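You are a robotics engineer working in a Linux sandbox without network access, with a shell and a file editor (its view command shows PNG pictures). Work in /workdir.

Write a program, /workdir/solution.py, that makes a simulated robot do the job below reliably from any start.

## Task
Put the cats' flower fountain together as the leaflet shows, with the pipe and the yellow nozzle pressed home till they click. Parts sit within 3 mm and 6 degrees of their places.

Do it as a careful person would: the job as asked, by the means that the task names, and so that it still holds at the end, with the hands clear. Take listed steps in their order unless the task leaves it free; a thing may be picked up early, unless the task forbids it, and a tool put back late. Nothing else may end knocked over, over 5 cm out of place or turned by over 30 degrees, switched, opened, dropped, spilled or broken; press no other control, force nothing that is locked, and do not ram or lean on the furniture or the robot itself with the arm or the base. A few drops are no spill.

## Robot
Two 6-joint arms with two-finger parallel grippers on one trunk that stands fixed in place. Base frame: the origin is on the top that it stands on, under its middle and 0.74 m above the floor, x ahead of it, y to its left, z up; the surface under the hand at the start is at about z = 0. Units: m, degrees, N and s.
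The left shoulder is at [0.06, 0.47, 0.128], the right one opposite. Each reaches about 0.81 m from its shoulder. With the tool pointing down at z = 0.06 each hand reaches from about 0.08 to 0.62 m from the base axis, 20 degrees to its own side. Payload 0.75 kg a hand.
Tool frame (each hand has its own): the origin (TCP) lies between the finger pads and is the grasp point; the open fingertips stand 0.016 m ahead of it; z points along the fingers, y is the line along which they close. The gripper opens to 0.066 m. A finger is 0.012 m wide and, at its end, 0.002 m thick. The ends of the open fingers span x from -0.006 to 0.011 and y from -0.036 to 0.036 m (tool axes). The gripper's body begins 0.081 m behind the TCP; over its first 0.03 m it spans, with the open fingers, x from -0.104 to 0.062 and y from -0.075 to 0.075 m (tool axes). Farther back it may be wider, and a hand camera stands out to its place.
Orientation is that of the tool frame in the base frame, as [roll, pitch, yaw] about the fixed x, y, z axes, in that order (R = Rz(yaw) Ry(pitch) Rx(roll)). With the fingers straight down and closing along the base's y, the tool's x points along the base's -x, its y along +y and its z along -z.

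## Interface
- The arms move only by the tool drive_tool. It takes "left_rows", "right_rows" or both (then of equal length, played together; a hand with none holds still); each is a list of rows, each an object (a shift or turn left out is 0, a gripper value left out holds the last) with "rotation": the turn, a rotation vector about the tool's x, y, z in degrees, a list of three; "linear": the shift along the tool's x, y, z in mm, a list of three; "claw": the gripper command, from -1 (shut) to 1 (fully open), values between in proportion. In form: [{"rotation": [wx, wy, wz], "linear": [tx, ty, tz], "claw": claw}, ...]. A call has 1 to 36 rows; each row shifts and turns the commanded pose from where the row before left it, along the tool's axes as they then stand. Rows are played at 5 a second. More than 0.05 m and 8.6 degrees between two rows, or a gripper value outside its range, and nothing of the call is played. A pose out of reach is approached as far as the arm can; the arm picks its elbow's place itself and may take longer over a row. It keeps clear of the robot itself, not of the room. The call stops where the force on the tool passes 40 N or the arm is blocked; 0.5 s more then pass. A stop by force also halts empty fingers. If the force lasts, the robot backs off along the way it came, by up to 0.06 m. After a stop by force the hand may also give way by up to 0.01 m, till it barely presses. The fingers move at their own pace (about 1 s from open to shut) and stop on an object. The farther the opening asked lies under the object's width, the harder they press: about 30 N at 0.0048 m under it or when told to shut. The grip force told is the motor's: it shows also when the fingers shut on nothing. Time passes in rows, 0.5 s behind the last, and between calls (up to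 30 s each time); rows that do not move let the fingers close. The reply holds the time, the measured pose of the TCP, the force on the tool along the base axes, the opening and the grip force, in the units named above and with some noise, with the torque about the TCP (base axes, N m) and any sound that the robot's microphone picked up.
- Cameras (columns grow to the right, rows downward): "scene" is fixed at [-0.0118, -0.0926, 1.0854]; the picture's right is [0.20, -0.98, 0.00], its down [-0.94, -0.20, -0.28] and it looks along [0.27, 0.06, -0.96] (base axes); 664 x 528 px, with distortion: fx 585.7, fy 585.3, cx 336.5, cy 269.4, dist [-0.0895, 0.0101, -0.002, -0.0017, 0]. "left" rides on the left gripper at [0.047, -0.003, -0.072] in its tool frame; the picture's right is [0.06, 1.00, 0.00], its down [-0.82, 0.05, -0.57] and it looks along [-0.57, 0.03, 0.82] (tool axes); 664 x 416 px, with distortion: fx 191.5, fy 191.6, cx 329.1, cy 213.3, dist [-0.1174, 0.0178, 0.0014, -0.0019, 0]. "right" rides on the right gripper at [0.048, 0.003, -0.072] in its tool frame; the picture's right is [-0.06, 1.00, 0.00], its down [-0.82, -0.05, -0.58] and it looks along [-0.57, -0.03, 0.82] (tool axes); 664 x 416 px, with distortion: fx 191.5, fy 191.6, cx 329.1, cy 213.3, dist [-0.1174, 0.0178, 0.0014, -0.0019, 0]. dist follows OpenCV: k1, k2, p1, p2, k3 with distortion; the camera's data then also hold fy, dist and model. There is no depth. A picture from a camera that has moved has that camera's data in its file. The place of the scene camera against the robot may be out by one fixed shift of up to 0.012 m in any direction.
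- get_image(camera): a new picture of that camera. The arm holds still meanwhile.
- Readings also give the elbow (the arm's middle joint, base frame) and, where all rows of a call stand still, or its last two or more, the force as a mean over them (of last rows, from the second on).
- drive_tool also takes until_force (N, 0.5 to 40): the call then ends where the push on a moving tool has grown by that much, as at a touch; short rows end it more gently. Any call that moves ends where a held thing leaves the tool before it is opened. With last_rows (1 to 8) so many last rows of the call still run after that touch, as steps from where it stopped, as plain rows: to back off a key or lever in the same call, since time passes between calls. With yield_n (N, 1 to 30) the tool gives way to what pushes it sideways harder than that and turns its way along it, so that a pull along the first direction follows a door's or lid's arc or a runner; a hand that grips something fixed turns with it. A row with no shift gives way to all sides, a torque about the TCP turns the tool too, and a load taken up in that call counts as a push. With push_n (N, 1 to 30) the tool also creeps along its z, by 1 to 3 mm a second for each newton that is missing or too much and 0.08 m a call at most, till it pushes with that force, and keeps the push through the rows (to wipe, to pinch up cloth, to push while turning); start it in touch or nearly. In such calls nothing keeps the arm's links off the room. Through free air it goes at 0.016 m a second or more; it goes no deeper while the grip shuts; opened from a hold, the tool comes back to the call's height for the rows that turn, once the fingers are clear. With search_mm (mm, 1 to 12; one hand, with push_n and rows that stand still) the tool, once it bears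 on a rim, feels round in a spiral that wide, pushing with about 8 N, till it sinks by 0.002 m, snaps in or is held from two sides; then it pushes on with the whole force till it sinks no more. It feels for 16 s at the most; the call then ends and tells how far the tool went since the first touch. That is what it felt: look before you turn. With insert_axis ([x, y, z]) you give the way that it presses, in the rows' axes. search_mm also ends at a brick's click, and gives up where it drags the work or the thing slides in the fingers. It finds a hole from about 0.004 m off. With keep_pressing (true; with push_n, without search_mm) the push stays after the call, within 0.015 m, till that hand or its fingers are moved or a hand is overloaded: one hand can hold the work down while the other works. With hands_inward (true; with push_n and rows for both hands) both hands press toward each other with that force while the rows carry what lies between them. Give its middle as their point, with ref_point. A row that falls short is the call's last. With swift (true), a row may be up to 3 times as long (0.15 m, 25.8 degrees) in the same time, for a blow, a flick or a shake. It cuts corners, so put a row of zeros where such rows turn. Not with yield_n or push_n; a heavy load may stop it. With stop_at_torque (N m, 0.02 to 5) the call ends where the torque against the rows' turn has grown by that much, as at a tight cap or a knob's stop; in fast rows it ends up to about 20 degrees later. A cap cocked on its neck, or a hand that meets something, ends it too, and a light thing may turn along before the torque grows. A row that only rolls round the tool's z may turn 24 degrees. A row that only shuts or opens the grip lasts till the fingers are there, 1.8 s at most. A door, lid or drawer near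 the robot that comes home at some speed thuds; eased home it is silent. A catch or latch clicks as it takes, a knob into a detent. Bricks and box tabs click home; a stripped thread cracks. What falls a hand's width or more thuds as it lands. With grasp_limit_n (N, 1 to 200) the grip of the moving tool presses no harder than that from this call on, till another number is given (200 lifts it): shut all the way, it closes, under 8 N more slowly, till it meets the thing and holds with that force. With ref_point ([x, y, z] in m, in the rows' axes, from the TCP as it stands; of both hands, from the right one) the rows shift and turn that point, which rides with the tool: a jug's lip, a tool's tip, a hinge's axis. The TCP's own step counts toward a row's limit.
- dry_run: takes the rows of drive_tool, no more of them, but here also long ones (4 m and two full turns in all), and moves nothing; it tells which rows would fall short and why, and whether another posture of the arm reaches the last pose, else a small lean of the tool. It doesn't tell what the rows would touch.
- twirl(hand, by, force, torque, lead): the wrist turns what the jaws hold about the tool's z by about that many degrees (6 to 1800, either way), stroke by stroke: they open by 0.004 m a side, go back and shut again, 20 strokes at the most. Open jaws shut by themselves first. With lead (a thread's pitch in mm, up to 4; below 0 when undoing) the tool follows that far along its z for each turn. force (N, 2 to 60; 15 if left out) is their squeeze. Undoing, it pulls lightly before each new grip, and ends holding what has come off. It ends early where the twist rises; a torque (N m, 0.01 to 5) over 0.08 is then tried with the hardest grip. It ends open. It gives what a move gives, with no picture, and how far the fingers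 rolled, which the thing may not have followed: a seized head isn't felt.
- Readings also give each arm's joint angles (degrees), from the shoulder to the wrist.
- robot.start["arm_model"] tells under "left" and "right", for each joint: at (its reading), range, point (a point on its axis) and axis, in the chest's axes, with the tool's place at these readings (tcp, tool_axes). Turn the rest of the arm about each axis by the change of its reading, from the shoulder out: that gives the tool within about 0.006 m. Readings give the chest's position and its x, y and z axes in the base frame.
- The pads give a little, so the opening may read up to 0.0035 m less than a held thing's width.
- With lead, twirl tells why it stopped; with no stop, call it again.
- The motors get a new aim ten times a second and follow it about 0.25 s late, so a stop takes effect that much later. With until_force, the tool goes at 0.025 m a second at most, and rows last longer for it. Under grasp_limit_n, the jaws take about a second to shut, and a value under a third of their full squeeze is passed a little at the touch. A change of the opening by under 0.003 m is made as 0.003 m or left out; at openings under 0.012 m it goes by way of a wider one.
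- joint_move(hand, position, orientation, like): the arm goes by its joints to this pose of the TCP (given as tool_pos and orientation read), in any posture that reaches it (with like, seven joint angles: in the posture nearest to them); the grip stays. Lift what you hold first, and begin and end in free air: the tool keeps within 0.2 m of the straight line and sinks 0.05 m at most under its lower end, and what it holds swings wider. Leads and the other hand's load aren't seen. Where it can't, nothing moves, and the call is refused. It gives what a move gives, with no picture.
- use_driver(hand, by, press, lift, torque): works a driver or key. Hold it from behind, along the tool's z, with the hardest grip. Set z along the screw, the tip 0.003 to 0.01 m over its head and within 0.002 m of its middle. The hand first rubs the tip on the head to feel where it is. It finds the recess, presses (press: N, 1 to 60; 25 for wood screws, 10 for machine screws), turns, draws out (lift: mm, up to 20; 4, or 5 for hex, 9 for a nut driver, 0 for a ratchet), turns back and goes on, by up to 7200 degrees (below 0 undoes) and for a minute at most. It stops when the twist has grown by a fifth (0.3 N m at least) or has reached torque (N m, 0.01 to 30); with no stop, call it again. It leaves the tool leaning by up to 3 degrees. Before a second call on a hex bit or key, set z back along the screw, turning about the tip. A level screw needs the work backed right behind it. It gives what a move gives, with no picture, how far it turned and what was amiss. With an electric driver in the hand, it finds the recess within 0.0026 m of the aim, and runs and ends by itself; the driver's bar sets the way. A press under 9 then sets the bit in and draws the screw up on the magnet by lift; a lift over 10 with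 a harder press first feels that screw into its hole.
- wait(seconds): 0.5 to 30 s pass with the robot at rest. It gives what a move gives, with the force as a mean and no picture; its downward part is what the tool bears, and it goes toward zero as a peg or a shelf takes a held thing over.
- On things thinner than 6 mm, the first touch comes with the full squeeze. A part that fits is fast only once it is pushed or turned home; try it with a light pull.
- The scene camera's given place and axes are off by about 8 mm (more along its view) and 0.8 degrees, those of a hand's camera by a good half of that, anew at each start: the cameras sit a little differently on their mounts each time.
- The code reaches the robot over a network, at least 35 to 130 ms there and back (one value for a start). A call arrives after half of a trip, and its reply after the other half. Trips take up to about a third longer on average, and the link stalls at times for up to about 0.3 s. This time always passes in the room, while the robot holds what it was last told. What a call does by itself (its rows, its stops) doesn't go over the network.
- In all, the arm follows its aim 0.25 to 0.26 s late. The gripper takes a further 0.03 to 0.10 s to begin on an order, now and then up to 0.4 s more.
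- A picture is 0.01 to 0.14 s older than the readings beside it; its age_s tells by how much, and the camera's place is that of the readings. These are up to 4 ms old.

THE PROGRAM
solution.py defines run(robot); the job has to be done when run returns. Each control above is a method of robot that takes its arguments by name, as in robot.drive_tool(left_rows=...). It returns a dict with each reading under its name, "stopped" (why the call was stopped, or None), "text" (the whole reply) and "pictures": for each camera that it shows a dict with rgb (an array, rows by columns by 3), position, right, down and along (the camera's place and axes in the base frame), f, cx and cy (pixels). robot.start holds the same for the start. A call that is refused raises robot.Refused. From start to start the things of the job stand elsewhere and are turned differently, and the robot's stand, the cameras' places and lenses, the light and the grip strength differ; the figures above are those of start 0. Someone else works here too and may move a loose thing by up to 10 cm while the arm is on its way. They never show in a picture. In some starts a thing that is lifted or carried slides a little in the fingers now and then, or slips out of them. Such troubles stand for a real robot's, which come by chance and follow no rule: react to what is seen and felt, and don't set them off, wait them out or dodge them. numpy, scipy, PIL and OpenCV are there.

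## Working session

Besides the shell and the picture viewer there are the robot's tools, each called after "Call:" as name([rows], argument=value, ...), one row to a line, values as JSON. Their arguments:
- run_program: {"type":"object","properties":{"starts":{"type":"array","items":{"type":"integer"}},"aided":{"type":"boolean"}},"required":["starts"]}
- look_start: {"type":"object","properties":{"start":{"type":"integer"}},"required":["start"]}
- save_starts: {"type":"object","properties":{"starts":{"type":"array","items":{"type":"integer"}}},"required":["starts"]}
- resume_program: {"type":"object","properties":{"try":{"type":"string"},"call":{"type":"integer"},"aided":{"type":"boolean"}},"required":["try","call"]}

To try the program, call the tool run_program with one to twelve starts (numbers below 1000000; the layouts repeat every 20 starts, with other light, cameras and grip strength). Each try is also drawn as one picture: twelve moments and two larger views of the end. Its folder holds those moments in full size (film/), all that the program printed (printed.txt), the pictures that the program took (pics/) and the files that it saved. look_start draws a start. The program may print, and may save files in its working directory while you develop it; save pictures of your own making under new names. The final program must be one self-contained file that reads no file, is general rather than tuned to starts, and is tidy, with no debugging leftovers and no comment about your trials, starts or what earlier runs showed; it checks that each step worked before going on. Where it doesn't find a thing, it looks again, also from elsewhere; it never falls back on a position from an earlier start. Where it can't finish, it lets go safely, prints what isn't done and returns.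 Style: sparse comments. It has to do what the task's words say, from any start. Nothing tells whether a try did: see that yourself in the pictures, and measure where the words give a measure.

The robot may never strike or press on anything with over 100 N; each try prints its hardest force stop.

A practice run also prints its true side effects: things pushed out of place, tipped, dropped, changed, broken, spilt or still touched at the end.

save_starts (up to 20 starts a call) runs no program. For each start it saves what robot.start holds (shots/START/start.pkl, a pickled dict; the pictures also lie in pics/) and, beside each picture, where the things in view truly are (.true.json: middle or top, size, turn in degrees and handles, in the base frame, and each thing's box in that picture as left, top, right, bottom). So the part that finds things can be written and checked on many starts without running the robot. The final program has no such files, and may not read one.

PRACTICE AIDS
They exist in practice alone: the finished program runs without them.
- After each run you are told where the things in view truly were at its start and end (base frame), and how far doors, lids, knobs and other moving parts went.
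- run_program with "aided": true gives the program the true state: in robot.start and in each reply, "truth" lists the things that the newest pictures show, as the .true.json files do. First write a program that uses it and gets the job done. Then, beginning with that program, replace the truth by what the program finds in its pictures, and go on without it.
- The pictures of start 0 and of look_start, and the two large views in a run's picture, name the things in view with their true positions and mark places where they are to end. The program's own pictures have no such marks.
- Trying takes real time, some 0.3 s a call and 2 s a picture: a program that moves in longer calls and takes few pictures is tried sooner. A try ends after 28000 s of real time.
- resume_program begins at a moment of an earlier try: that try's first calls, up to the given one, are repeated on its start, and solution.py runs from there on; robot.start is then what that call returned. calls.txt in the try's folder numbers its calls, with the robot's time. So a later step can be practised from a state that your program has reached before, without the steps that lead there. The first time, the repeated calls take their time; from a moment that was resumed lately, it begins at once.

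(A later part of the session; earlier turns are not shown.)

```bash
cd /workdir; cat src/p1_shapes.py src/p2_vision.py
```

```text
"""Puts the flower fountain together: pump, sponge, pipe, holder, filters, cover, flower, nozzle.

Lengths are in mm. One Kalman filter holds the arms' errors, the cameras' mounts and the parts'
poses; it is fed by fitting the parts' edges in the pictures.
"""
import contextlib
import functools
import itertools

import cv2
import numpy as np
from scipy.spatial.distance import cdist
from scipy.spatial.transform import Rotation

DEG = np.pi / 180
X, Y, Z = np.eye(3)
ONE = np.eye(4)
norm = np.linalg.norm


class Trouble(Exception):
    """A step that didn't work."""


# ---------------------------------------------------------------- geometry

def pose(rotation, place):
    T = np.eye(4)
    T[:3, :3], T[:3, 3] = rotation, place
    return T


def shift(x=0.0, y=0.0, z=0.0):
    return pose(np.eye(3), (x, y, z))


def spin(vector):
    return cv2.Rodrigues(np.array(vector, float))[0]


def turn(axis, degrees):
    return pose(spin(axis * degrees * DEG), 0)


def as_pose(twist):
    return pose(spin(twist[3:]), twist[:3])


def as_poses(twists):
    T = np.tile(ONE, (len(twists), 1, 1))
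    T[:, :3, :3], T[:, :3, 3] = Rotation.from_rotvec(twists[:, 3:]).as_matrix(), twists[:, :3]
    return T


def as_twist(T):
    return np.concatenate([T[:3, 3], Rotation.from_matrix(T[:3, :3]).as_rotvec()])


def inv(T):
    return pose(T[:3, :3].T, -T[:3, :3].T @ T[:3, 3])


def carry(T, points):
    return points @ T[:3, :3].T + T[:3, 3]


def skew(v):
    return np.array([[0, -v[2], v[1]], [v[2], 0, -v[0]], [-v[1], v[0], 0]])


def adjoint(T):
    A = np.zeros((6, 6))
    A[:3, :3] = A[3:, 3:] = T[:3, :3]
    A[:3, 3:] = skew(T[:3, 3]) @ T[:3, :3]
    return A


def wrap(angle, period=360):
    return (angle + period / 2) % period - period / 2


def yaw_of(T):
    return np.arctan2(T[1, 0] - T[0, 1], T[0, 0] + T[1, 1]) / DEG


def tilt_of(T):
    return np.arccos(np.clip(T[2, 2], -1, 1)) / DEG


def level(T):
    return shift(*T[:3, 3]) @ turn(Z, yaw_of(T))


def apart(A, B):
    change = as_twist(inv(A) @ B)
    return norm(change[:3]) + 100 * norm(change[3:])


def angle_about(axis, a, b):
    return np.arctan2(axis @ skew(a) @ b, a @ b - (axis @ a) * (axis @ b))


def spread(across, up, tilt, yaw):
    return np.array([across, across, up, tilt * DEG, tilt * DEG, yaw * DEG])


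# ---------------------------------------------------------------- shapes

# Log colour as (red - green, blue - green, green), and how far each may stray.
COLOURS = {
    'blue': ((-0.20, 0.11, 5.2), (0.14, 0.14, 1.0)),
    'green': ((-0.30, -0.72, 5.4), (0.22, 0.35, 1.0)),
    'teal': ((-0.50, 0.02, 5.3), (0.24, 0.20, 1.0)),
    'orange': ((0.50, -0.55, 5.1), (0.17, 0.25, 1.0)),
    'yellow': ((0.06, -1.00, 5.5), (0.20, 0.40, 1.0)),
    'grey': ((0.00, -0.02, 5.4), (0.14, 0.17, 0.9)),
    'white': ((0.02, -0.05, 5.6), (0.16, 0.18, 0.5)),
    'slate': ((0.00, 0.00, 4.15), (0.13, 0.16, 0.7)),
}
KEYS = list(COLOURS) + ['dark', 'light', 'any']


class Block:
    """An upright prism with rounded corners, hollow if it has a wall.

    Its edges, by letter: t top outline against what lies behind, c crease of the top, b bottom
    outline, v sides, o whole top outline, f and n its far and near half. The key tells what lies
    inside them.
    """

    def __init__(self, half, radius, heights, edges='', key='any', at=(0, 0), wall=0, solid=True, trust=1):
        self.half, self.radius, self.heights, self.trust = np.array(half, float), radius, heights, trust
        self.kinds, self.key, self.at, self.wall, self.solid = edges, key, np.array(at, float), wall, solid
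        angles = np.arange(24) * 15 * DEG
        sides = np.column_stack([np.cos(angles), np.sin(angles), np.zeros(24)])
        self.normals = np.vstack([sides, Z, -Z])
        reach = sides[:, :2] @ self.at + abs(sides[:, :2]) @ (self.half - radius) + radius
        self.offsets = np.concatenate([reach, [heights[1], -heights[0]]])

    def outline(self, pitch):
        """Points round the block and their outward normals, anticlockwise."""
        points, normals = [], []
        core = self.half - self.radius
        corners = [core * s for s in ((1, 1), (-1, 1), (-1, -1), (1, -1))]
        for k, corner in enumerate(corners):
            count = max(3, round(self.radius * np.pi / 2 / pitch)) if self.radius else 0
            for angle in (k + (np.arange(count) + 0.5) / max(count, 1)) * np.pi / 2:
                normals.append([np.cos(angle), np.sin(angle), 0])
                points.append(corner + self.radius * np.array(normals[-1][:2]))
            side = corners[(k + 1) % 4] - corner
            count = round(norm(side) / pitch)
            for t in 0.04 + 0.92 * (np.arange(count) + 0.5) / max(count, 1):
                normals.append([(0, 1, 0), (-1, 0, 0), (0, -1, 0), (1, 0, 0)][k])
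                points.append(corner + t * side + self.radius * np.array(normals[-1][:2]))
        return np.column_stack([np.array(points) + self.at, np.zeros(len(points))]), np.array(normals, float)

    def edges(self, pitch):
        """Rows of point, tangent, two directions from which it shows, key and trust."""
        low, high = self.heights
        key, plain = KEYS.index(self.key), KEYS.index('any')
        rows = []
        for p, n in zip(*self.outline(pitch)):
            t, top, foot = skew(Z) @ n, p + high * Z, p + low * Z
            cases = {'t': [(top, t, Z, -n, key), (top, -t, n, -Z, key)], 'c': [(top, t, Z, n, plain)],
                     'b': [(foot, t, n, Z, key), (foot, -t, -Z, -n, key)], 'o': [(top, t, Z, Z, key)],
                     'f': [(top, t, Z, -n, key)], 'n': [(top, t, Z, n, key)], 'v': []}
            rows += [case for kind in self.kinds for case in cases[kind]]
        if 'v' in self.kinds:
            step = 20 if self.radius else 90
            count = max(3, round((high - low) / pitch))
            for angle in np.arange(step / 2, 360, step):
                a, n, b = (turn(Z, angle + k * step / 2)[:3, 0] for k in (-1, 0, 1))
                p = np.append(self.at + np.sign(n[:2].round(6)) * (self.half - self.radius), 0) + self.radius * n
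                for z in low + (high - low) * (np.arange(count) + 0.5) / count:
                    rows += [(p + z * Z, Z, a, -b, key), (p + z * Z, -Z, b, -a, key)]
        return np.array([np.hstack([*row, self.trust]) for row in rows]).reshape(-1, 14)

    def hides(self, points, eye, margin):
        toward = (eye - points) @ self.normals.T
        toward[abs(toward) < 1e-9] = 1e-9
        room = self.offsets + margin - points @ self.normals.T

        def span(room):
            t = room / toward
            return np.where(toward < 0, t, 0).max(1).clip(0), np.where(toward > 0, t, 1).min(1)

        enter, leave = span(room)
        if not self.wall:
            return enter < leave
        first, last = span(room + np.concatenate([np.full(24, -2 * margin - self.wall), [1e3, 0]]))
        return (enter < leave) & ((first > enter + 1e-6) | (last < leave - 1e-6))

    def distance(self, points):
        d = abs(points[:, :2] - self.at) - (self.half - self.radius)
        flat = norm(d.clip(0), axis=1) + d.max(1).clip(None, 0) - self.radius
        if self.wall:
            flat = np.maximum(flat, -flat - self.wall)
        tall = np.maximum(points[:, 2] - self.heights[1], self.heights[0] - points[:, 2])
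        return np.hypot(flat.clip(0), tall.clip(0)) + np.maximum(flat, tall).clip(None, 0)


def disc(radius, heights, *args, **options):
    return Block((radius, radius), radius, heights, *args, **options)


def hole(radius, height, at=(0, 0)):
    return disc(radius, (height, height), 'o', 'dark', at=at, solid=False)


def fence(x, half, height):
    return [Block(half, 0, (height, height), 'f', 'dark', at=(x, 0), solid=False, trust=0.5),
            Block(np.add(half, 2.2), 0, (0, height), 'n', 'light', at=(x, 0), wall=2.2, trust=0.3)]


class Shape:
    """A part's model.

    `anchor` gives the height and size of a patch of its colour, `period` the turn that leaves it
    alike, and `falls` the directions in it that may point up after a fall.
    """

    def __init__(self, blocks, colour, anchor, period, pitch=2.5, keep=None, falls=()):
        self.colour, self.anchor, self.period = colour, anchor, period
        self.solids = [block for block in blocks if block.solid]
        edges = np.vstack([block.edges(pitch) for block in blocks])
        self.edges = edges if keep is None else edges[keep(edges)]
        self.hull = np.vstack([block.outline(10)[0] + z * Z for block in self.solids for z in block.heights])
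        self.middle = self.hull[:, 2].max() / 2 * Z
        self.size = norm(self.hull - self.middle, axis=1).max()
        self.rests = [ONE] + [self.resting(np.array(up) / norm(up)) for up in falls]

    def resting(self, up):
        axis = np.cross(up, Z) if up[:2].any() else X
        T = turn(axis / norm(axis), np.arccos(up[2]) / DEG) @ shift(*-self.middle)
        return shift(z=-self.lowest(T)) @ T

    def lowest(self, T):
        return carry(T, self.hull)[:, 2].min()

    def hides(self, points, eye, margin):
        return np.any([block.hides(points, eye, margin) for block in self.solids], axis=0)

    def distance(self, points):
        return np.min([block.distance(points) for block in self.solids], axis=0)


SHAPES = {
    'basin': Shape([Block((100, 80), 15.3, (0, 85), 'tcv', 'blue', wall=3), Block((97, 77), 12.3, (85, 85), 'f', 'dark', solid=False),
                    *fence(8, (21.2, 18.2), 13.2), *fence(46.8, (12.1, 18.2), 13.2)], 'blue', (45, 70), 360, 4),
    'cover': Shape([Block((100, 80), 16.3, (7, 10.2), 't', 'green'), disc(19, (10, 28), 'c'), hole(7, 28),
                    Block((95, 75), 12, (0, 7)),
                    *[Block((1.9, 11), 0, (10.2, 10.2), 'o', 'dark', at=at, solid=False)
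                      for at in itertools.product((-78.2, 78.2), (-36.1, 0, 36.1))]], 'green', (10, 70), 180, 4),
    'holder': Shape([Block((93.5, 73.5), 13, (0, 3.9), 'tb', 'grey'), disc(13.6, (4, 27), 'c'), hole(7, 27),
                     *fence(-56.5, (29.2, 61.2), 9), *fence(56.5, (29.2, 61.2), 9)], 'grey', (4, 65), 180, 5),
    'filter': Shape([Block((28, 60), 0, (0, 8.5), 'tb', 'white'),
                     Block((6.5, 13.5), 0, (8.5, 23.5), 'tbcv', 'teal')], 'teal', (20, 7), 180, 3),
    'pump': Shape([Block((20, 17), 0, (0, 30), 'tbcv', 'slate'), disc(10, (30, 41), 'o', 'light', at=(-8, 0)),
                   hole(6.5, 41, (-8, 0))], 'slate', (22, 14), 360, falls=(X, -X, Y, -Y, -Z)),
    'sponge': Shape([Block((11, 17), 0, (0, 30), 'tbcv', 'orange')], 'orange', (20, 10), 180, falls=(X, Y)),
    'squeezed sponge': Shape([Block((11, 13), 0, (0, 30), 'tbc', 'orange')], 'orange', (20, 10), 180, 2,
                             keep=lambda edges: abs(edges[:, 4]) > 0.5, falls=[X]),
    'flower': Shape([*[disc(9.5, (13, 17), 't', 'white', at=turn(Z, a)[:2, 0] * 18.6) for a in range(0, 360, 60)],
                     disc(10, (0, 18)), disc(17, (13, 16)), hole(6.4, 18)], 'white', (17, 22), 60,
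                    keep=lambda edges: abs(np.hypot(edges[:, 0], edges[:, 1]) - 13) > 5.5, falls=[(0, 0.62, 0.79)]),
    'nozzle': Shape([disc(10.8, (0, 14), 'tbv', 'yellow'), disc(6, (14, 18))], 'yellow', (10, 7), 0, 2,
                    falls=(Y, -Z)),
    'pipe': Shape([disc(5.8, (0, 11), 'bv', 'dark'), disc(6.1, (11, 97), 'tv', 'grey'), hole(3.7, 98)],
                  'grey', (65, 5), 0, falls=[Y]),
    'cup': Shape([disc(11, (0, 20))], None, (0, 0), 0),
    'tray': Shape([Block((145, 145), 0, (0, 25), 'b', 'dark', wall=5),
                   *[Block((half, half), 0, (z, z), edges, key, solid=False)
                     for half, z, edges, key in ((141, 18, 'f', 'dark'), (141, 5, 'f', 'light'), (145, 18, 'n', 'light'))]],
                  None, (0, 0), 90, 10),
}


def finger_lines(width, side):
    """The end of a finger, its inner edge and its outer edge, each by two points in the tool frame."""
    lines = np.array([[(8.2, 0, 16), (-1.6, 0, 16)], [(-1.6, 0, 16), (-21.85, 5.7, -40)],
                      [(19.7, 25.7, -40), (8.2, 2, 16)]])
    return (lines + width / 2 * Y) * (1, side, 1)


def finger_edges(width):
    rows = []
    for side in (1, -1):
        for (a, b), span in zip(finger_lines(width, side), ((0.2, 0.8, 5), (0.08, 0.7, 14), (0.55, 0.95, 14))):
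            rows += [np.hstack([a + t * (b - a), side * (b - a) / norm(b - a), -Z, -Z, KEYS.index('dark'), 1])
                     for t in np.linspace(*span)]
    return np.array(rows)


@functools.lru_cache
def hand_points(width):
    """Points on the fingers, on the gripper's body and on its camera, in the tool frame."""
    fingers = [(x, side * (width / 2 + y), 16 - back)
               for back in (0, 5, 10, 16, 23, 31, 40, 48, 56, 66, 76, 86) for side in (1, -1)
               for x in (8.2 + 0.21 * back, 3 - 0.07 * back, -1.6 - 0.36 * back) for y in (0, 2 + 0.42 * back)]
    body = itertools.product(np.linspace(-104, 25, 12), np.linspace(-75, 75, 13), (-78, -111))
    camera = itertools.product((34, 45, 56, 68), np.linspace(-24, 24, 5), (-63, -80, -100))
    return np.array(fingers + list(body) + list(camera))


# ---------------------------------------------------------------- pictures

# Brightness and two colour differences; those count double, since shadows hardly change them.
TONES = np.array([(0.58, 0.58, 0.58), (1.4, 0, -1.4), (0.8, -1.6, 0.8)], np.float32).T


def sample(image, uv, mode=cv2.INTER_LINEAR):
    uv = uv.astype(np.float32)
    return cv2.remap(image, uv[..., 0], uv[..., 1], mode, borderMode=cv2.BORDER_REPLICATE)


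def likeness(rgb, key):
    """How much each colour is the key's, so that it falls across an edge from inside to outside."""
    log = np.log(rgb.clip(0) + 10)
    green = log[..., 1]
    if KEYS[key] in ('dark', 'light'):
        return green * (-1.6 if KEYS[key] == 'dark' else 1.6)
    mean, stray = COLOURS[KEYS[key]]
    parts = (log[..., 0] - green, log[..., 2] - green, green)
    return np.exp(-0.5 * sum(((part - m) / s) ** 2 for part, m, s in zip(parts, mean, stray)))


def faces(edges, poses):
    """For each pose of a shape before a camera: which of its edges are turned so that they show."""
    eye = -(poses[:, None, :3, 3] @ poses[:, :3, :3])[:, 0]
    return np.all([eye @ edges[:, k:k + 3].T > (edges[:, k:k + 3] * edges[:, :3]).sum(1) for k in (6, 9)], 0)


class Picture:
    def __init__(self, shot):
        self.rgb = cv2.GaussianBlur(shot['rgb'].astype(np.float32), (0, 0), 0.6)
        self.focal, self.centre = np.array([shot['f'], shot['fy']]), np.array([shot['cx'], shot['cy']])
        self.lens = np.array(shot['dist'], float)
        axes = np.column_stack([shot['right'], shot['down'], shot['along']])
        self.pose = pose(Rotation.from_matrix(axes).as_matrix(), np.array(shot['position']) * 1000)
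        self.clear = np.zeros(self.rgb.shape[:2], np.uint8)
        self.clear[3:-3, 3:-3] = 1
        self.cache = {}

    def sure(self, part, merit=0.52):
        return part in self.seen and self.seen[part].merit > merit

    def project(self, points):
        depth = np.maximum(points[..., 2], 1)
        x, y = (points[..., 0] / depth).clip(-2.6, 2.6), (points[..., 1] / depth).clip(-2.6, 2.6)
        k1, k2, p1, p2, k3 = self.lens.tolist()
        r = x * x + y * y
        gain = 1 + r * (k1 + r * (k2 + r * k3))
        u = x * gain + 2 * p1 * x * y + p2 * (r + 2 * x * x)
        v = y * gain + 2 * p2 * x * y + p1 * (r + 2 * y * y)
        return np.stack([u, v], -1) * self.focal + self.centre

    def rays(self, uv):
        flat = cv2.undistortPointsIter(((uv - self.centre) / self.focal)[:, None], np.eye(3), self.lens,
                                       None, None, (cv2.TERM_CRITERIA_COUNT, 40, 0))
        return np.column_stack([flat[:, 0], np.ones(len(uv))])

    def mask_fingers(self, tool, width):
        rows, columns = self.clear.shape
        for side in (1, -1):
            end, inner, outer = finger_lines(width, side)
            uv = self.project(carry(tool, np.array([outer.mean(0), end[0], end[1], inner[1]])))
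            border = columns if uv[0, 0] > uv[1, 0] else 0
            corners = np.vstack([uv, [uv[3, 0], rows], [border, rows], [border, uv[0, 1] - 4]]).astype(np.int32)
            cv2.fillPoly(self.clear, [corners], 0)
            cv2.polylines(self.clear, [corners], True, 0, 7)

    def shows(self, points):
        uv = self.project(points).round().astype(int).clip(0, np.array(self.clear.shape[::-1]) - 1)
        return (self.clear[uv[..., 1], uv[..., 0]] > 0) & (points[..., 2] > 15)

    def trace(self, points, tangents):
        """Edge points in the picture, and their outward normals there."""
        uv = self.project(points)
        along = self.project(points + 0.2 * tangents) - uv
        return uv, along[..., ::-1] * (-1, 1) / np.sqrt((along ** 2).sum(-1, keepdims=True) + 1e-12)

    def likeness(self, key):
        if key not in self.cache:
            self.cache[key] = likeness(self.rgb, key)
        return self.cache[key]

    def slope(self, key, blur):
        if (key, blur) not in self.cache:
            soft = cv2.GaussianBlur(self.likeness(key), (0, 0), blur)
            scale = -2.5 * np.hypot(blur, 1) / 8
            self.cache[key, blur] = cv2.merge([cv2.Sobel(soft, -1, k, 1 - k, scale=scale) for k in (1, 0)])
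        return self.cache[key, blur]

    def grain(self, blur):
        """The direction of the edges round each pixel, as a doubled angle."""
        if ('grain', blur) not in self.cache:
            u, v = (cv2.Sobel(self.rgb @ TONES, -1, k, 1 - k, scale=1 / 8) for k in (1, 0))
            uu, vv, uv = (u * u).sum(2), (v * v).sum(2), (u * v).sum(2)
            field = cv2.merge([uu - vv, 2 * uv]) / (uu + vv + 16 ** 2)[..., None]
            self.cache['grain', blur] = cv2.GaussianBlur(field, (0, 0), blur) * np.float32(np.hypot(blur, 2) / 2)
        return self.cache['grain', blur]

    def scores(self, edges, poses, blur):
        """For each pose of a shape before the camera: how well its edges meet the picture's."""
        R, t = poses[:, :3, :3].astype(np.float32), poses[:, None, :3, 3].astype(np.float32)
        edges = edges.astype(np.float32)
        points, tangents = edges[:, 0:3] @ R.transpose(0, 2, 1) + t, edges[:, 3:6] @ R.transpose(0, 2, 1)
        facing = faces(edges, poses)
        uv, normals = self.trace(points, tangents)
        u, v, grain = normals[..., 0], normals[..., 1], sample(self.grain(blur), uv)
        score = 0.25 * (grain[..., 0] * (u * u - v * v) + grain[..., 1] * 2 * u * v).clip(-0.4, 1)
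        for key in set(edges[:, 12].astype(int)) - {KEYS.index('any')}:
            some = edges[:, 12] == key
            score[:, some] += (sample(self.slope(key, blur), uv[:, some]) * normals[:, some]).sum(-1).clip(-0.1, 0.35)
        return (score * (facing & self.shows(points))).sum(1) / (facing.sum(1) + 3)

    def find_edges(self, uv, normals, keys, reach):
        """For each normal: where the picture's edge lies on it, how much that counts, and if one could show."""
        steps = np.arange(-reach - 2, reach + 2.1, 0.5)
        line = uv[:, None] + steps[None, :, None] * normals[:, None]
        aside = (normals[:, ::-1] * (1, -1))[:, None]
        left, middle, right = (sample(self.rgb, line + k * aside, cv2.INTER_CUBIC) for k in (-1, 0, 1))
        rgb, steps = (left + middle + right) / 3, steps[4:-4]
        slope = norm((rgb[:, 5:-3] - rgb[:, 3:-5]) @ TONES, axis=2) + 1e-6
        square = (2 - 1.5 * norm((right - left)[:, 4:-4] @ TONES, axis=2) / slope).clip(0, 1)
        brightest = rgb[:, 4:-4].max(2)
        strong = (slope / (4 + 0.03 * brightest) - 0.5).clip(0, 1)
        suits = np.ones_like(slope)
        for key in set(keys.astype(int)) - {KEYS.index('any')}:
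            like = likeness(rgb[keys == key], key)
            least = 0 if KEYS[key] in ('dark', 'light') else 0.4
            suits[keys == key] = (least + (like[:, 1:-7] - like[:, 7:-1]) / 0.25).clip(least / 2, 1)
        weight = np.zeros_like(slope)
        weight[:, 1:-1] = (slope[:, 1:-1] >= slope[:, 2:]) & (slope[:, 1:-1] > slope[:, :-2])
        weight *= square * strong * suits
        i, j = np.arange(len(uv)), (weight * slope ** 0.3 * np.exp(-(steps / reach) ** 2)).argmax(1).clip(1, len(steps) - 2)
        a, b, c = slope[i, j - 1], slope[i, j], slope[i, j + 1]
        offset = steps[j] + 0.25 * (a - c) / np.minimum(a - 2 * b + c, -1e-6)
        blind = (rgb[:, 4:-4].min((1, 2)) > 225) | (brightest.max(1) < 45)
        return offset.clip(-reach, reach), weight[i, j], ~blind


class Fit:
    """A shape's pose before a camera, refined from `start` by its edges under a Gaussian prior."""

    def __init__(self, picture, visible, start, expected, covariance):
        self.pose, self.quality, self.count, self.merit, self.surprise = start, 0, 0, 0, 0
        prior = np.linalg.inv(covariance)
        for reach in (4, 3, 2, 2):
            edges = visible(self.pose)
            if len(edges) < 12:
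                return
            uv, normals = picture.trace(carry(self.pose, edges[:, :3]), edges[:, 3:6] @ self.pose[:3, :3].T)
            offset, weight, lit = picture.find_edges(uv, normals, edges[:, 12], reach)
            found = uv + offset[:, None] * normals
            # Points closer together than a few pixels don't err independently.
            share = min(1.0, 2 * np.pi * np.sqrt(uv.var(0).sum()) / (2.5 * len(uv)))
            for _ in range(2):
                points = carry(self.pose, edges[:, :3])
                here = picture.project(points)
                miss = ((found - here) * normals).sum(1)
                pull = np.column_stack([((picture.project(points + 0.01 * axis) - here) * normals).sum(1) * 100
                                        for axis in self.pose[:3, :3].T])
                J = np.column_stack([pull, np.cross(edges[:, :3], pull)])
                w = share * (weight * edges[:, 13]) ** 2 / (1 + (miss / (0.2 * reach)) ** 2) / 0.4 ** 2
                # Blur moves all edges of one kind outward or inward a little.
                kinds = edges[:, 12:13] == np.unique(edges[:, 12])
                blurred = (kinds.T * w) / (kinds.T @ w + 1 / 0.25 ** 2)[:, None]
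                weighted = (J - kinds @ (blurred @ J)).T * w
                self.information, force = weighted @ J, weighted @ miss
                error = as_twist(inv(expected) @ self.pose)
                change = np.linalg.solve(self.information + prior, force - prior @ error)
                self.pose = self.pose @ as_pose(change)
                self.force = force - self.information @ change
        near = abs(miss) < 0.65 + 0.25 * picture.focal[0] / norm(points, axis=1)
        self.edges, self.met = edges, near * (weight / 0.7).clip(0, 1)
        counts = edges[:, 13] * np.maximum(lit, self.met)
        self.quality, self.count = self.met @ edges[:, 13] / (counts.sum() + 1), counts.sum()
        self.merit, self.surprise = self.quality * self.count / (self.count + 10), np.sqrt(error @ prior @ error)


# ---------------------------------------------------------------- estimation

class Frame:
    """A pose against a parent frame, with six places in the filter for its error."""

    def __init__(self, belief, parent, T, sigma):
        self.belief, self.parent, self.T = belief, parent, T
        self.slot = belief.add(self, sigma)

    def locate(self):
        """The pose in the world, and the twist that each error of the filter gives it."""
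        W, J = self.parent.locate() if self.parent else (ONE, np.zeros((6, len(self.belief.P))))
        W = W @ self.T
        J[:, self.slot] += adjoint(W)
        return W, J

    @property
    def world(self):
        return self.parent.world @ self.T if self.parent else self.T

    def against(self, other):
        (W, J), (V, K) = self.locate(), other.locate() if other else (ONE, 0)
        return inv(V) @ W, adjoint(inv(W)) @ (J - K)

    def correct(self, change):
        self.T = self.T @ as_pose(change)

    def loosen(self, sigma, axes=None):
        root = np.diag(sigma) if axes is None else adjoint(axes) * sigma
        self.belief.P[self.slot, self.slot] += root @ root.T

    def reset(self, parent, T, sigma):
        self.parent, self.T = parent, T
        self.belief.P[self.slot], self.belief.P[:, self.slot] = 0, 0
        self.loosen(sigma)

    def move(self, T):
        A = np.eye(len(self.belief.P))
        A[self.slot, self.slot] = adjoint(inv(T))
        self.T, self.belief.P = self.T @ T, A @ self.belief.P @ A.T

    def attach(self, parent):
        T, H = self.against(parent)
        A = np.eye(len(self.belief.P))
        A[self.slot] = H
        self.parent, self.T, self.belief.P = parent, T, A @ self.belief.P @ A.T


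class Belief:
    def __init__(self):
        self.P, self.frames = np.zeros((0, 0)), []

    def add(self, frame, sigma):
        count = len(self.P)
        self.P = np.pad(self.P, (0, len(sigma)))
        self.P[count:, count:] = np.diag(np.square(sigma))
        self.frames.append(frame)
        return slice(count, len(self.P))

    def expect(self, frame, camera):
        T, H = frame.against(camera)
        return T, H @ self.P @ H.T

    def fuse(self, frame, camera, measured, information, force, floor):
        done = np.zeros(len(self.P))
        for _ in range(3):
            T, H = frame.against(camera)
            gain = self.P @ H.T @ np.linalg.inv(information @ (H @ self.P @ H.T + floor) + np.eye(6))
            change = gain @ (force - information @ (as_twist(inv(measured) @ T) - H @ done)) - done
            done += change
            for each in self.frames:
                each.correct(change[each.slot])
        self.P = self.P - gain @ information @ H @ self.P
        self.P = (self.P + self.P.T) / 2

    def constrain(self, frame, other, T, information):
        self.fuse(frame, other, T, information, np.zeros(6), np.zeros((6, 6)))


class Part(Frame):
    # How far a part may have gone unnoticed, by its state; if held, in the tool's axes.
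    PLAY = {'loose': spread(6, 0.5, 0.3, 5), 'put': spread(3, 4, 4, 4), 'seated': spread(0.7, 0.3, 0.7, 1),
            'held': np.array([3, 0.7, 3, 2 * DEG, 5 * DEG, 3 * DEG])}

    def __init__(self, belief, name):
        super().__init__(belief, None, ONE, np.zeros(6))
        self.name, self.shape, self.known, self.state = name, SHAPES[name], False, 'loose'
        self.origin, self.grasp, self.dropped, self.shunned = None, None, False, []

    @property
    def root(self):
        return self.parent.root if isinstance(self.parent, Part) else self

    @property
    def there(self):
        return self.known and self.root.known

    @property
    def middle(self):
        return carry(self.world, self.shape.middle)

    def unsettle(self):
        axes = inv(self.T) @ shift(z=8) if self.state == 'held' else inv(self.world) @ shift(*self.middle)
        self.loosen(self.PLAY[self.state], axes)

    def flatten(self):
        """Takes the part to lie flat on one of its faces, if it nearly does."""
        up = self.world[2, :3]
        face = max((rest[2, :3] for rest in self.shape.rests), key=lambda face: face @ up)
        if norm(face - up) * self.shape.size < 5:
            information = np.pad((np.eye(3) - np.outer(up, up)) / (0.3 * DEG) ** 2, (3, 0))
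            self.belief.constrain(self, None, self.world @ pose(spin(np.cross(face, up)), 0), information)
```

```bash
cd /workdir; cat src/p3_arm.py src/p4_eyes.py
```

```text
# ---------------------------------------------------------------- arms

class Joints(Frame):
    """The joints of an arm. Its errors are six offsets and the sag of the middle four."""

    def __init__(self, belief, start, name):
        model, chest = start['arm_model'][name], np.array(start['chest position']) * 1000
        used = [0, 1, 3, 4, 5, 6]
        self.zero, self.limits = np.array(model['at'])[used] * DEG, np.array(model['range'])[used] * DEG
        self.points, self.axes = np.array(model['point'])[used] * 1000 + chest, np.array(model['axis'])[used]
        self.axes /= norm(self.axes, axis=1)[:, None]
        self.tool = pose(Rotation.from_matrix(np.transpose(model['tool_axes'])).as_matrix(),
                         np.array(model['tcp']) * 1000 + chest)
        self.shoulder, self.wrist = self.points[1], carry(inv(self.tool), self.points[4])
        self.upper, self.fore = self.points[2] - self.shoulder, self.points[4] - self.points[2]
        self.error = np.array([0, 0, 0, 0, 0, 0, -0.4, -1, 0, 0]) * DEG
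        self.q = self.zero
        base = Frame(belief, None, ONE, spread(4, 4, 0.35, 0.35))
        super().__init__(belief, base, self.tool, np.array([1, 1, 2, 2.5, 2.5, 2.5, 0.6, 0.8, 0.5, 0.5]) * DEG)

    def forward(self, q):
        """The tool's pose, and the twist of each joint."""
        T, twists = ONE, np.zeros((6, 6))
        for k, (point, axis) in enumerate(zip(self.points, self.axes)):
            twists[3:, k] = T[:3, :3] @ axis
            twists[:3, k] = skew(carry(T, point)) @ twists[3:, k]
            R = spin(axis * (q[k] - self.zero[k]))
            T = T @ pose(R, point - R @ point)
        return T @ self.tool, twists

    def inverse(self, T):
        """The joint angles with the elbow up and the wrist bent down, and how near to a limit they are."""
        axes, q = self.axes, np.zeros(6)
        target = carry(T, self.wrist) - self.shoulder
        a, b = norm(self.upper), norm(self.fore)
        bend = np.arccos(np.clip((target @ target - a * a - b * b) / (2 * a * b), -1, 0.9999))
        q[2] = bend - angle_about(axes[2], self.upper, self.fore)
        q[0] = angle_about(axes[0], skew(axes[1]) @ Z, target)
        R = spin(axes[0] * q[0])
        q[1] = angle_about(axes[1], self.upper + spin(axes[2] * q[2]) @ self.fore, R.T @ target)
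        R = (R @ spin(axes[1] * (q[1] + q[2]))).T @ T[:3, :3] @ self.tool[:3, :3].T
        fore, last = self.fore / b, axes[5] * np.sign(axes[5] @ self.tool[:3, 2])
        q[4] = np.arccos(np.clip(fore @ R @ last, -1, 1)) - angle_about(axes[4], fore, last)
        q[3] = angle_about(axes[3], spin(axes[4] * q[4]) @ last, R @ last)
        R = (spin(axes[3] * q[3]) @ spin(axes[4] * q[4])).T @ R
        q[5] = angle_about(axes[5], self.tool[:3, 0], R @ self.tool[:3, 0])
        q = wrap(q + self.zero, 2 * np.pi)
        room = np.minimum(q - self.limits[:, 0], self.limits[:, 1] - q).min()
        return q, min(room, bend - 12 * DEG, q[4] - 12 * DEG, 100 * DEG - abs(q[3])) / DEG

    def bent(self, q):
        T, twists = self.forward(q)
        lever = (twists[:3] + skew(T[:3, 3]).T @ twists[3:])[2] / 400
        spring = np.hstack([np.eye(6), np.diag(lever)[:, 1:5]])
        T, twists = self.forward(q + spring @ self.error)
        return T, twists @ spring

    def set(self, q):
        self.q = q
        self.T, self.twists = self.bent(q)

    def correct(self, change):
        self.error = self.error + change
        self.set(self.q)

    def locate(self):
        W, J = self.parent.locate()
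        J[:, self.slot] += adjoint(W) @ self.twists
        return W @ self.T, J


def between(A, B, t):
    change = as_twist(inv(A) @ B)
    return pose(A[:3, :3] @ spin(change[3:] * t), A[:3, 3] + t * (B[:3, 3] - A[:3, 3]))


def row(A, B):
    change = as_twist(inv(A) @ B)
    return {'linear': change[:3].tolist(), 'rotation': (change[3:] / DEG).tolist()}


class Arm:
    PLAY = np.array([0.3, 0.55, 0.5, 0.1, 0.1, 0.3]) * DEG
    STIFFNESS = np.array([250, 250, 300, 75, 75, 30]) * 1000.0
    DRIFT = spread(0.35, 0.35, 0.1, 0.1)

    def __init__(self, robot, belief, name, on_reply):
        self.robot, self.name, self.on_reply = robot, name, on_reply
        self.joints = Joints(belief, robot.start, name)
        self.tool = Frame(belief, self.joints, ONE, self.DRIFT)
        self.side = np.sign(self.joints.shoulder[1])
        self.read(robot.start)
        self.aim, self.bias = self.joints.q, np.zeros(6)
        self.mount = inv(self.reading) @ Picture(robot.start['pictures'][name]).pose
        self.camera = Frame(belief, self.tool, self.mount, spread(3.5, 3.5, 0.4, 0.4))
        self.camera.name, self.camera.arm = name, self
        self.load = None

    def read(self, reply):
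        get = lambda key: np.array(reply[f'{self.name}_{key}'])
        self.width, self.force = float(get('width')) * 1000, get('force')
        self.now_at(pose(Rotation.from_euler('xyz', get('orientation'), degrees=True).as_matrix(),
                         get('tool_pos') * 1000))

    def now_at(self, reading):
        """Takes a reading; what the arm's model leaves unexplained changes as it moves."""
        before, self.reading = self.joints.T, reading
        self.joints.set(self.joints.inverse(reading)[0])
        keep = np.exp(-apart(before, self.joints.T) / 150)
        P, slot = self.tool.belief.P, self.tool.slot
        P[slot] *= keep
        P[:, slot] *= keep
        self.tool.T = as_pose(keep * as_twist(self.tool.T))
        self.tool.loosen(self.DRIFT * np.sqrt(1 - keep ** 2))

    def doubt(self):
        self.joints.loosen(np.full(10, 0.25 * DEG))
        self.camera.loosen(spread(0.5, 0.5, 0.1, 0.1))
        self.tool.loosen(spread(1, 1, 0.3, 0.3))

    def angles(self, goal):
        """The joint readings at which the tool truly has this pose, and their room to the limits."""
        goal = inv(self.joints.parent.world) @ goal @ inv(self.tool.T)
        reading = goal @ inv(self.joints.T) @ self.reading
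        for _ in range(3):
            q, room = self.joints.inverse(reading)
            reading = goal @ inv(self.joints.bent(q)[0]) @ self.joints.forward(q)[0]
        return self.joints.inverse(reading)

    def balls(self, tool=None, q=None):
        """Centres and radii of balls that cover the hand and the arm."""
        tool, q = (self.tool.world, self.joints.q) if tool is None else (tool, q)
        joints = self.joints
        change = (q - joints.zero)[:, None] * joints.axes
        elbow = joints.shoulder + spin(change[0]) @ spin(change[1]) @ joints.upper
        corners = [joints.shoulder, elbow, carry(tool, joints.wrist), carry(tool, -125 * Z)]
        links = np.vstack([np.linspace(a, b, 8) for a, b in zip(corners, corners[1:])])
        hand = hand_points(self.width)
        radii = np.interp(hand[:, 2], (-80, 16), (13, 2.5))
        return np.vstack([carry(tool, hand), links]), np.concatenate([radii, np.full(len(links), 45)])

    def lowest(self, tool):
        hand = carry(tool, hand_points(self.width))[:, 2].min()
        return min(hand, self.load.shape.lowest(tool @ self.load.T)) if self.load else hand

    def drive(self, rows, **options):
        for first in range(0, len(rows), 36):
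            reply = self.robot.drive_tool(**{self.name + '_rows': rows[first:first + 36]}, **options)
            self.on_reply(reply)
            if reply['stopped']:
                self.aim = self.joints.q
                break
        return reply

    def steer(self, aims):
        """Gives the motors these joint angles as their aims, one after the other."""
        rows, before = [], self.joints.forward(self.aim)[0]
        for self.aim in aims:
            after = self.joints.forward(self.aim)[0]
            change = as_twist(inv(before) @ after)
            count = int(max(norm(change[:3]) / 45, norm(change[3:]) / (8.3 * DEG))) + 1
            poses = [between(before, after, k / count) for k in range(count + 1)]
            rows += [row(a, b) for a, b in zip(poses, poses[1:])]
            before = after
        return self.drive(rows + [{}, {}])

    def follow(self, path, touching=False, gain=None):
        """Moves through joint angles, leading each joint by its friction's play."""
        start = here = self.joints.q
        slack, aims = np.zeros(6), []
        for q in path:
            moving = abs(q - here) > 0.04 * DEG
            slack = np.where(moving, np.sign(q - here) * self.PLAY, slack)
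            here = np.where(moving, q, here)
            aims.append(here + slack + self.bias)
        reply = self.steer(aims)
        if not reply['stopped'] and not touching:
            gain = gain or np.interp(abs(here - start).max() / DEG, (1, 15), (0.4, 1))
            self.bias = np.clip(self.bias + gain * (here - self.joints.q), -2 * DEG, 2 * DEG)
        return reply

    def slide(self, goal, pace=8, **options):
        """Moves the tool along a straight line, by about `pace` a row."""
        start = self.tool.world
        count = int(apart(start, goal) / pace) + 1
        return self.follow([self.angles(between(start, goal, (k + 1) / count))[0] for k in range(count)], **options)

    def stroke(self, goal, gain):
        """Draws back from a pose and comes down to it, each joint always from the same side."""
        back = self.angles(shift(z=7) @ goal)[0] + np.array([0.7, 0, 0, 0, 0, 0.8]) * DEG
        near, last = (self.angles(shift(z=height) @ goal)[0] for height in (3, 0))
        self.follow([back, back, (back + near) / 2, near, (near + last) / 2, last], gain=gain)

    def press(self, start, enough, most=32):
        """Presses down ever harder, and keeps the tool under its pose `start` against its urge to swerve."""
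        lead, first = self.bias.copy(), self.tool.world[2, 3]
        for force in range(9, 50, 3):
            T, twists = self.joints.forward(self.joints.q)
            sag = (twists[:3] + skew(T[:3, 3]).T @ twists[3:])[2] / self.STIFFNESS
            q = self.angles(shift(z=self.tool.world[2, 3] - start[2, 3]) @ start)[0]
            lead += (q - self.joints.q) * (0.2, 0, 0, 0.6, 0.6, 0.3)
            reply = self.steer([q + lead - force * sag] * 2)
            if enough() or reply['stopped'] or self.force[2] > most or first - self.tool.world[2, 3] > 12:
                break
        self.relax()

    def relax(self):
        """Stops pressing."""
        self.steer(np.linspace(self.aim, self.joints.q + self.bias, 3)[1:])

    def feel(self):
        """Feels round for a hole under the load."""
        self.drive([{}] * 5, push_n=4, search_mm=4, insert_axis=(-self.tool.world[2, :3]).tolist())
        self.aim = self.joints.q

    def settle(self, goal, within=1.0, point=np.zeros(3), tries=3):
        for _ in range(tries):
            miss = carry(self.tool.world, point) - carry(goal, point)
            if norm(miss * (1, 1, 0.6)) < within and norm(as_twist(inv(goal) @ self.tool.world)[3:]) < within * DEG:
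                break
            self.slide(goal)

    def route(self, start, goal):
        """Poses on the way: the wrist goes straight while the tool turns, and nothing dips."""
        joints = self.joints
        q0, q1 = joints.inverse(start)[0], joints.inverse(goal)[0]
        turns = (q1 - q0)[[0, 5]] @ np.sign(joints.axes[[0, 5], 2]) / DEG
        yaw = turns + wrap(yaw_of(goal @ inv(start)) - turns)
        wrists = carry(start, joints.wrist), carry(goal, joints.wrist)
        length = max(norm(wrists[1] - wrists[0]) / 32, norm(goal[:3, 3] - start[:3, 3]) / 32, abs(yaw) / 5.5,
                     norm(as_twist(inv(start) @ goal)[3:]) / (5.5 * DEG))
        poses = []
        for t in np.linspace(0, 1, int(length) + 4)[1:]:
            t = t - 0.4 * np.sin(2 * np.pi * t) / (2 * np.pi)
            T = turn(Z, t * yaw) @ between(start, turn(Z, -yaw) @ goal, t)
            T = pose(T[:3, :3], wrists[0] + t * (wrists[1] - wrists[0]) - T[:3, :3] @ joints.wrist)
            dip = (1 - t) * self.lowest(start) + t * self.lowest(goal) - self.lowest(T)
            poses.append(shift(z=max(0, dip)) @ T)
        return poses

    def travel(self, goal):
        return self.follow([self.angles(T)[0] for T in self.route(self.tool.world, goal)])

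    def grip(self, width, squeeze=200):
        self.drive([{'claw': float(np.clip(width / 33 - 1, -1, 1))}, {}, {}], grasp_limit_n=squeeze)


# ---------------------------------------------------------------- looking

WORK_ZONE = np.array([(110, -600), (520, 600)])
TRAY_FLOOR = 5


class Eyes:
    def __init__(self, robot, belief, arms, parts):
        self.robot, self.belief, self.arms, self.parts = robot, belief, arms, parts
        self.scene = Frame(belief, None, Picture(robot.start['pictures']['scene']).pose, spread(7, 10, 0.7, 0.7))
        self.scene.name, self.scene.arm = 'scene', None
        self.random = np.random.default_rng(0)

    def shoot(self, camera):
        picture = Picture(self.robot.get_image(camera=camera.name)['pictures'][camera.name])
        picture.camera, picture.seen, picture.missed = camera, {}, []
        if camera.arm:
            camera.arm.now_at(picture.pose @ inv(camera.arm.mount))
            picture.bare = picture.clear.copy()
            picture.mask_fingers(inv(camera.T), camera.arm.width)
        return picture

    def viewer(self, picture, part):
        """A function from the part's pose before the camera to those of its edges that show."""
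        camera = inv(picture.camera.world)
        others = [(other.shape, camera @ other.world) for other in self.parts if other.there and other is not part]
        balls = [arm.balls() for arm in self.arms if arm is not picture.camera.arm]
        centres, radii = carry(camera, np.vstack([b[0] for b in balls])), np.concatenate([b[1] for b in balls])

        def in_line(points, centres, radii):
            length = norm(points, axis=1, keepdims=True)
            along = points / length @ centres.T
            nearest = along.clip(0, length)
            return (centres ** 2).sum(1) - 2 * nearest * along + nearest ** 2 < radii ** 2

        def visible(T):
            edges = part.shape.edges
            edges = edges[faces(edges, T[None])[0] & picture.shows(carry(T, edges[:, :3]))]
            points, middle = carry(T, edges[:, :3]), carry(T, part.shape.middle)[None]
            near = in_line(middle, centres, radii + part.shape.size)[0]
            hidden = in_line(points, centres[near], radii[near]).any(1)
            for shape, W in others + [(part.shape, T)]:
                if in_line(middle, carry(W, shape.middle)[None], shape.size + part.shape.size).any():
                    hidden |= shape.hides(carry(inv(W), points), inv(W)[:3, 3], -0.5 if W is T else 1.3)
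            return edges[~hidden]

        return visible

    def climb(self, picture, edges, poses, blur, shake, most=120):
        """The best of many poses, bettered in ever sharper pictures. `shake` moves one by about a pixel."""
        edges = edges[faces(edges, poses[:60]).mean(0) > 0.12]
        edges = edges[self.random.permutation(len(edges))[:most]]
        scores = np.concatenate([picture.scores(edges, some, blur) for some in np.array_split(poses, len(poses) // 3000 + 1)])
        poses = poses[np.argsort(-scores)[:30]]
        while blur > 0.9:
            twists = self.random.standard_normal((len(poses), 30, 6)) @ shake.T * blur * 0.6
            twists[:, 0] = 0
            poses, blur = np.repeat(poses, 30, 0) @ as_poses(twists.reshape(-1, 6)), blur / 1.6
            scores = picture.scores(edges, poses, blur).reshape(-1, 30)
            best = np.arange(len(scores)) * 30 + scores.argmax(1)
            poses = poses[np.concatenate([np.argsort(-scores.ravel())[:10], best[np.argsort(-scores.max(1))[:20]]])]
        return poses

    @staticmethod
    def floor(picture, shape, T):
        """The part of a fit's error that no number of edge points averages out."""
        ray = carry(T, shape.middle)
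        pixel = norm(ray) / picture.focal[0]
        along = T[:3, :3].T @ ray / shape.size * 0.12 * pixel
        covariance = np.diag(np.repeat([0.1 + 0.08 * pixel, 0.15 * pixel / shape.size + 0.05 * DEG], 3) ** 2)
        covariance[:3, :3] += np.outer(along, along)
        return covariance

    def fit(self, picture, part, tries=1):
        return self.match(picture, part.shape, self.viewer(picture, part), *self.belief.expect(part, picture.camera), tries)

    def match(self, picture, shape, visible, expected, covariance, tries=1):
        """Fits a shape near where it is expected; None if too little of it would show."""
        floor, edges = self.floor(picture, shape, expected), visible(expected)
        if len(edges) < 18:
            return None
        uv = picture.project(carry(expected, edges[:, :3]))
        extent = np.sqrt(uv.var(0).sum())
        if extent < 2.5:
            return None
        root = np.linalg.cholesky(covariance + floor)
        draw = lambda count: expected @ as_poses(self.random.standard_normal((count, 6)) @ root.T * 1.2)
        stray = np.sqrt(np.mean([(picture.project(carry(T, edges[:, :3])) - uv) ** 2 for T in draw(20)]))
        starts = [expected] if stray < 3 else []
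        for k in range(tries if stray > 1 else 0):
            blur = 1.6 ** round(np.log(np.clip(min(stray / (3 + 2 * k), extent / 4), 1, 7)) / np.log(1.6))
            starts.append(self.climb(picture, edges, draw(min(int(200 * stray), 3000)), blur, root / stray)[0])
        fits = [Fit(picture, visible, start, expected, covariance + floor) for start in starts]
        fit = max(fits, key=lambda fit: fit.merit - 0.002 * fit.surprise ** 2)
        fit.floor = floor
        fit.good = fit.merit > np.interp(stray, (1.5, 5), (0.42, 0.52)) and fit.surprise < 4.8
        return fit

    def accept(self, picture, part, fit):
        self.belief.fuse(part, picture.camera, fit.pose, fit.information, fit.force, fit.floor)
        picture.seen[part] = fit

    def doubt(self, picture, part, fit):
        """Allows that the part has moved or the arm is not where it seems, if that fits clearly better."""
        before = self.belief.P.copy()
        part.unsettle()
        if part.root is not part and all(other.root is not part.root for other in picture.seen):
            part.root.unsettle()
        if picture.camera.arm and not picture.seen and part.state != 'held':
            picture.camera.arm.doubt()
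        wide = self.fit(picture, part, 3)
        if wide and wide.good and wide.merit > 0.55:
            margin = 0.05 + 0.01 * wide.surprise ** 2 if part.state in ('held', 'put') else 0.15 + 8 / (fit.count + 1)
            if wide.merit > fit.merit + (margin if fit.surprise < 4.8 else -0.02):
                return wide
        self.belief.P = before
        return fit

    def look(self, camera, *wanted):
        """Takes a picture and updates the belief by all known parts in it, the clearest first."""
        picture = self.shoot(camera)
        fits = {part: self.fit(picture, part) for part in self.parts if part.there and part.shape.colour}
        for part in sorted(filter(fits.get, fits), key=lambda part: -fits[part].merit * fits[part].count ** 0.15):
            fit = self.fit(picture, part) if picture.seen else fits[part]
            if fit and not (fit.good and fit.quality > 0.75):
                if part in wanted and fit.count > 25 or fit.count > 100 and not fit.good and not picture.seen:
                    fit = self.doubt(picture, part, fit)
            if fit and fit.good:
                self.accept(picture, part, fit)
            elif fit and fit.count > 30 and fit.quality < 0.35:
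                picture.missed.append(part)
        return picture

    def turned(self, picture, part):
        """By how many edge points the part fits better when it is turned half round."""
        met = []
        for _ in range(2):
            fit = self.fit(picture, part)
            met.append(fit.met.sum() if fit and fit.count else 0)
            part.move(turn(Z, 180))
        return met[1] - met[0]

    def calibrate(self, arm):
        """Finds the hand camera's mount from the open fingers in its picture."""
        picture = self.shoot(arm.camera)
        picture.clear, edges = picture.bare, finger_edges(arm.width)
        expected, covariance = self.belief.expect(arm.tool, arm.camera)
        root = np.linalg.cholesky(covariance)
        poses = expected @ as_poses(self.random.standard_normal((3000, 6)) @ root.T * 1.2)
        start = self.climb(picture, edges, poses, 1.6 ** 3, root / 8)[0]
        floor = np.diag(spread(0.2, 0.3, 0.15, 0.15) ** 2)
        fit = Fit(picture, lambda T: edges, start, expected, covariance + floor)
        if fit.quality > 0.6:
            self.belief.fuse(arm.tool, arm.camera, fit.pose, fit.information, fit.force, floor)

    def find_tray(self, picture, tray, part):
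        """Looks for the rim of the tray that a part lies on."""
        camera = picture.camera.world
        twists = self.random.uniform(-1, 1, (12000, 6)) * spread(65, 0, 0, 2)
        poses = inv(camera) @ level(shift(z=-part.world[2, 3]) @ part.world) @ as_poses(twists)
        shake = np.diag([1, 1, 0, 0, 0, 1 / 200]) * camera[2, 3] / picture.focal[0]
        tray.T, tray.known = camera @ self.climb(picture, tray.shape.edges, poses, 1.6, shake, 400)[0], True

    def clues(self, picture, part, rest, lost):
        """The rays through a part's colour, for each mm that they fall, and how likely each is to hit it."""
        shape, camera = part.shape, picture.camera.world
        eye, drop = camera[:3, 3], camera[2, 3] - TRAY_FLOOR - carry(rest, shape.anchor[0] * Z)[2]
        blur = max(1, 0.4 * shape.anchor[1] * picture.focal[0] / drop)
        like = cv2.GaussianBlur(picture.likeness(KEYS.index(shape.colour)), (0, 0), blur) * picture.clear
        v, u = np.nonzero(like[::2, ::2] > 0.3)
        if len(u) < 2:
            return None, np.zeros(1)
        rays = picture.rays(np.column_stack([u, v]) * 2.0) @ camera[:3, :3].T
        rays /= (-rays[:, 2:]).clip(0.01)
        places = (eye + rays * drop)[:, :2]
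        chance = like[2 * v, 2 * u] ** 3 * ((places > WORK_ZONE[0]) & (places < WORK_ZONE[1])).all(1)
        if lost is not None:
            chance *= 0.01 + np.exp(-0.5 * (norm(places - lost[:2], axis=1) / 80) ** 2)
        for other in self.parts:
            if other.there and other is not part and other.shape.colour:
                local = inv(other.world)
                if lost is None:
                    chance *= other.shape.distance(carry(local, np.insert(places, 2, 8, 1))) > 3
                elif other.shape.colour == shape.colour:
                    chance *= ~other.shape.hides(carry(local, eye + rays * eye[2]), carry(local, eye), 2)
        return rays, chance

    def propose(self, picture, part, rest=ONE, lost=None, count=20000):
        """A few likely poses of a part that lies like `rest`; if `lost` at some place, also askew on other things."""
        shape, camera = part.shape, picture.camera.world
        eye, (height, size) = camera[:3, 3], shape.anchor
        rays, chance = self.clues(picture, part, rest, lost)
        if not chance.any():
            return []
        rays = rays[self.random.choice(len(rays), count, p=chance / chance.sum())]
        yaws = np.arctan2(-rays[:, 1], -rays[:, 0]) + self.random.uniform(0, shape.period if rest is ONE else 360, count) * DEG
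        poses, floors = as_poses(np.outer(yaws, (0, 0, 0, 0, 0, 1))) @ rest, TRAY_FLOOR * (part.name != 'basin')
        shake = np.diag([1, 1, 0, 0, 0, bool(shape.period) / shape.size])
        if lost is not None:
            tilts = self.random.standard_normal((count, 6)) * spread(0, 0, 12, 0) * self.random.integers(0, 2, (count, 1))
            over_basin = norm((lost - self.parts[0].middle)[:2]) < 150 + shape.size
            poses, floors = as_poses(tilts) @ poses, self.random.uniform(0, 95 if over_basin else 12, count)
            shake = np.diag([1, 1, 1, 1 / shape.size, 1 / shape.size, bool(shape.period) / shape.size])
        poses[:, 2, 3] = floors - (poses[:, 2, :3] @ shape.hull.T).min(1)
        patch = height * poses[:, :3, 2]
        poses[:, :2, 3] = (eye + rays * (eye[2] - poses[:, 2, 3] - patch[:, 2])[:, None] - patch)[:, :2]
        poses[:, :2, 3] += self.random.normal(0, 0.25 * size, (count, 2))
        pixel = (eye[2] - height) / picture.focal[0]
        blur = 1.6 ** round(np.log(np.clip(shape.size / pixel / 16, 1.6, 4)) / np.log(1.6))
        best = []
        for T in camera @ self.climb(picture, shape.edges, inv(camera) @ poses, blur, shake * pixel):
            if len(best) < 4 and all(norm(T[:3, 3] - other[:3, 3]) > 8 for other in best):
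                best.append(T)
        if rest is ONE and shape.period == 360:
            return best + [T @ turn(Z, 180) for T in best]
        if rest is not ONE and not shape.period:
            return best + [T @ shift(*shape.middle) @ pose(spin(rest[2, :3] * np.pi), 0) @ shift(*-shape.middle) for T in best]
        return best

    def find(self, picture, part):
        """Looks for a part that stands as it was laid out, and adopts the best pose if it fits well."""
        sigma = spread(8, 2 * (part.name != 'basin') + 0.2, 0.1, 6 * bool(part.shape.period) + 0.1)
        best = None
        for T in self.propose(picture, part):
            part.reset(None, T, sigma)
            expected, covariance = self.belief.expect(part, picture.camera)
            floor = self.floor(picture, part.shape, expected)
            fit = Fit(picture, self.viewer(picture, part), expected, expected, covariance + floor)
            fit.floor, fit.start = floor, T
            if best is None or fit.merit > best.merit:
                best = fit
        part.known = best is not None and best.merit > 0.5
        if part.known:
            part.reset(None, best.start, sigma)
            self.accept(picture, part, best)
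        return best

    def guess(self, picture, part, lost):
        """Merits and poses of a lost part, lying on any of its sides; the best first."""
        camera, visible = picture.camera.world, self.viewer(picture, part)
        guesses = []
        for rest in part.shape.rests:
            starts = [inv(camera) @ T for T in self.propose(picture, part, rest, lost)]
            fits = [Fit(picture, visible, T, T, np.diag(spread(4, 4, 5, 5) ** 2)) for T in starts]
            guesses += [(fit.merit, camera @ fit.pose) for fit in sorted(fits, key=lambda fit: -fit.merit)[:3]]
        return sorted((guess for guess in guesses if guess[0] > 0.4), key=lambda guess: -guess[0])

    def judge(self, part, views, T):
        """How well a guess holds up in several views, and the pose that they agree on."""
        covariance, merits = np.diag(spread(10, 10, 8, 8) ** 2), []
        for picture, camera, visible in views * 2:
            fit = self.match(picture, part.shape, visible, inv(camera) @ T, covariance)
            merits.append(fit.merit if fit else 0.35)
            if fit and fit.good:
                T = camera @ fit.pose
                covariance = np.linalg.inv(np.linalg.inv(covariance) + fit.information) + np.diag(spread(1.2, 1.2, 0.7, 0.7) ** 2)
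        return np.mean(merits[len(views):]), T
```

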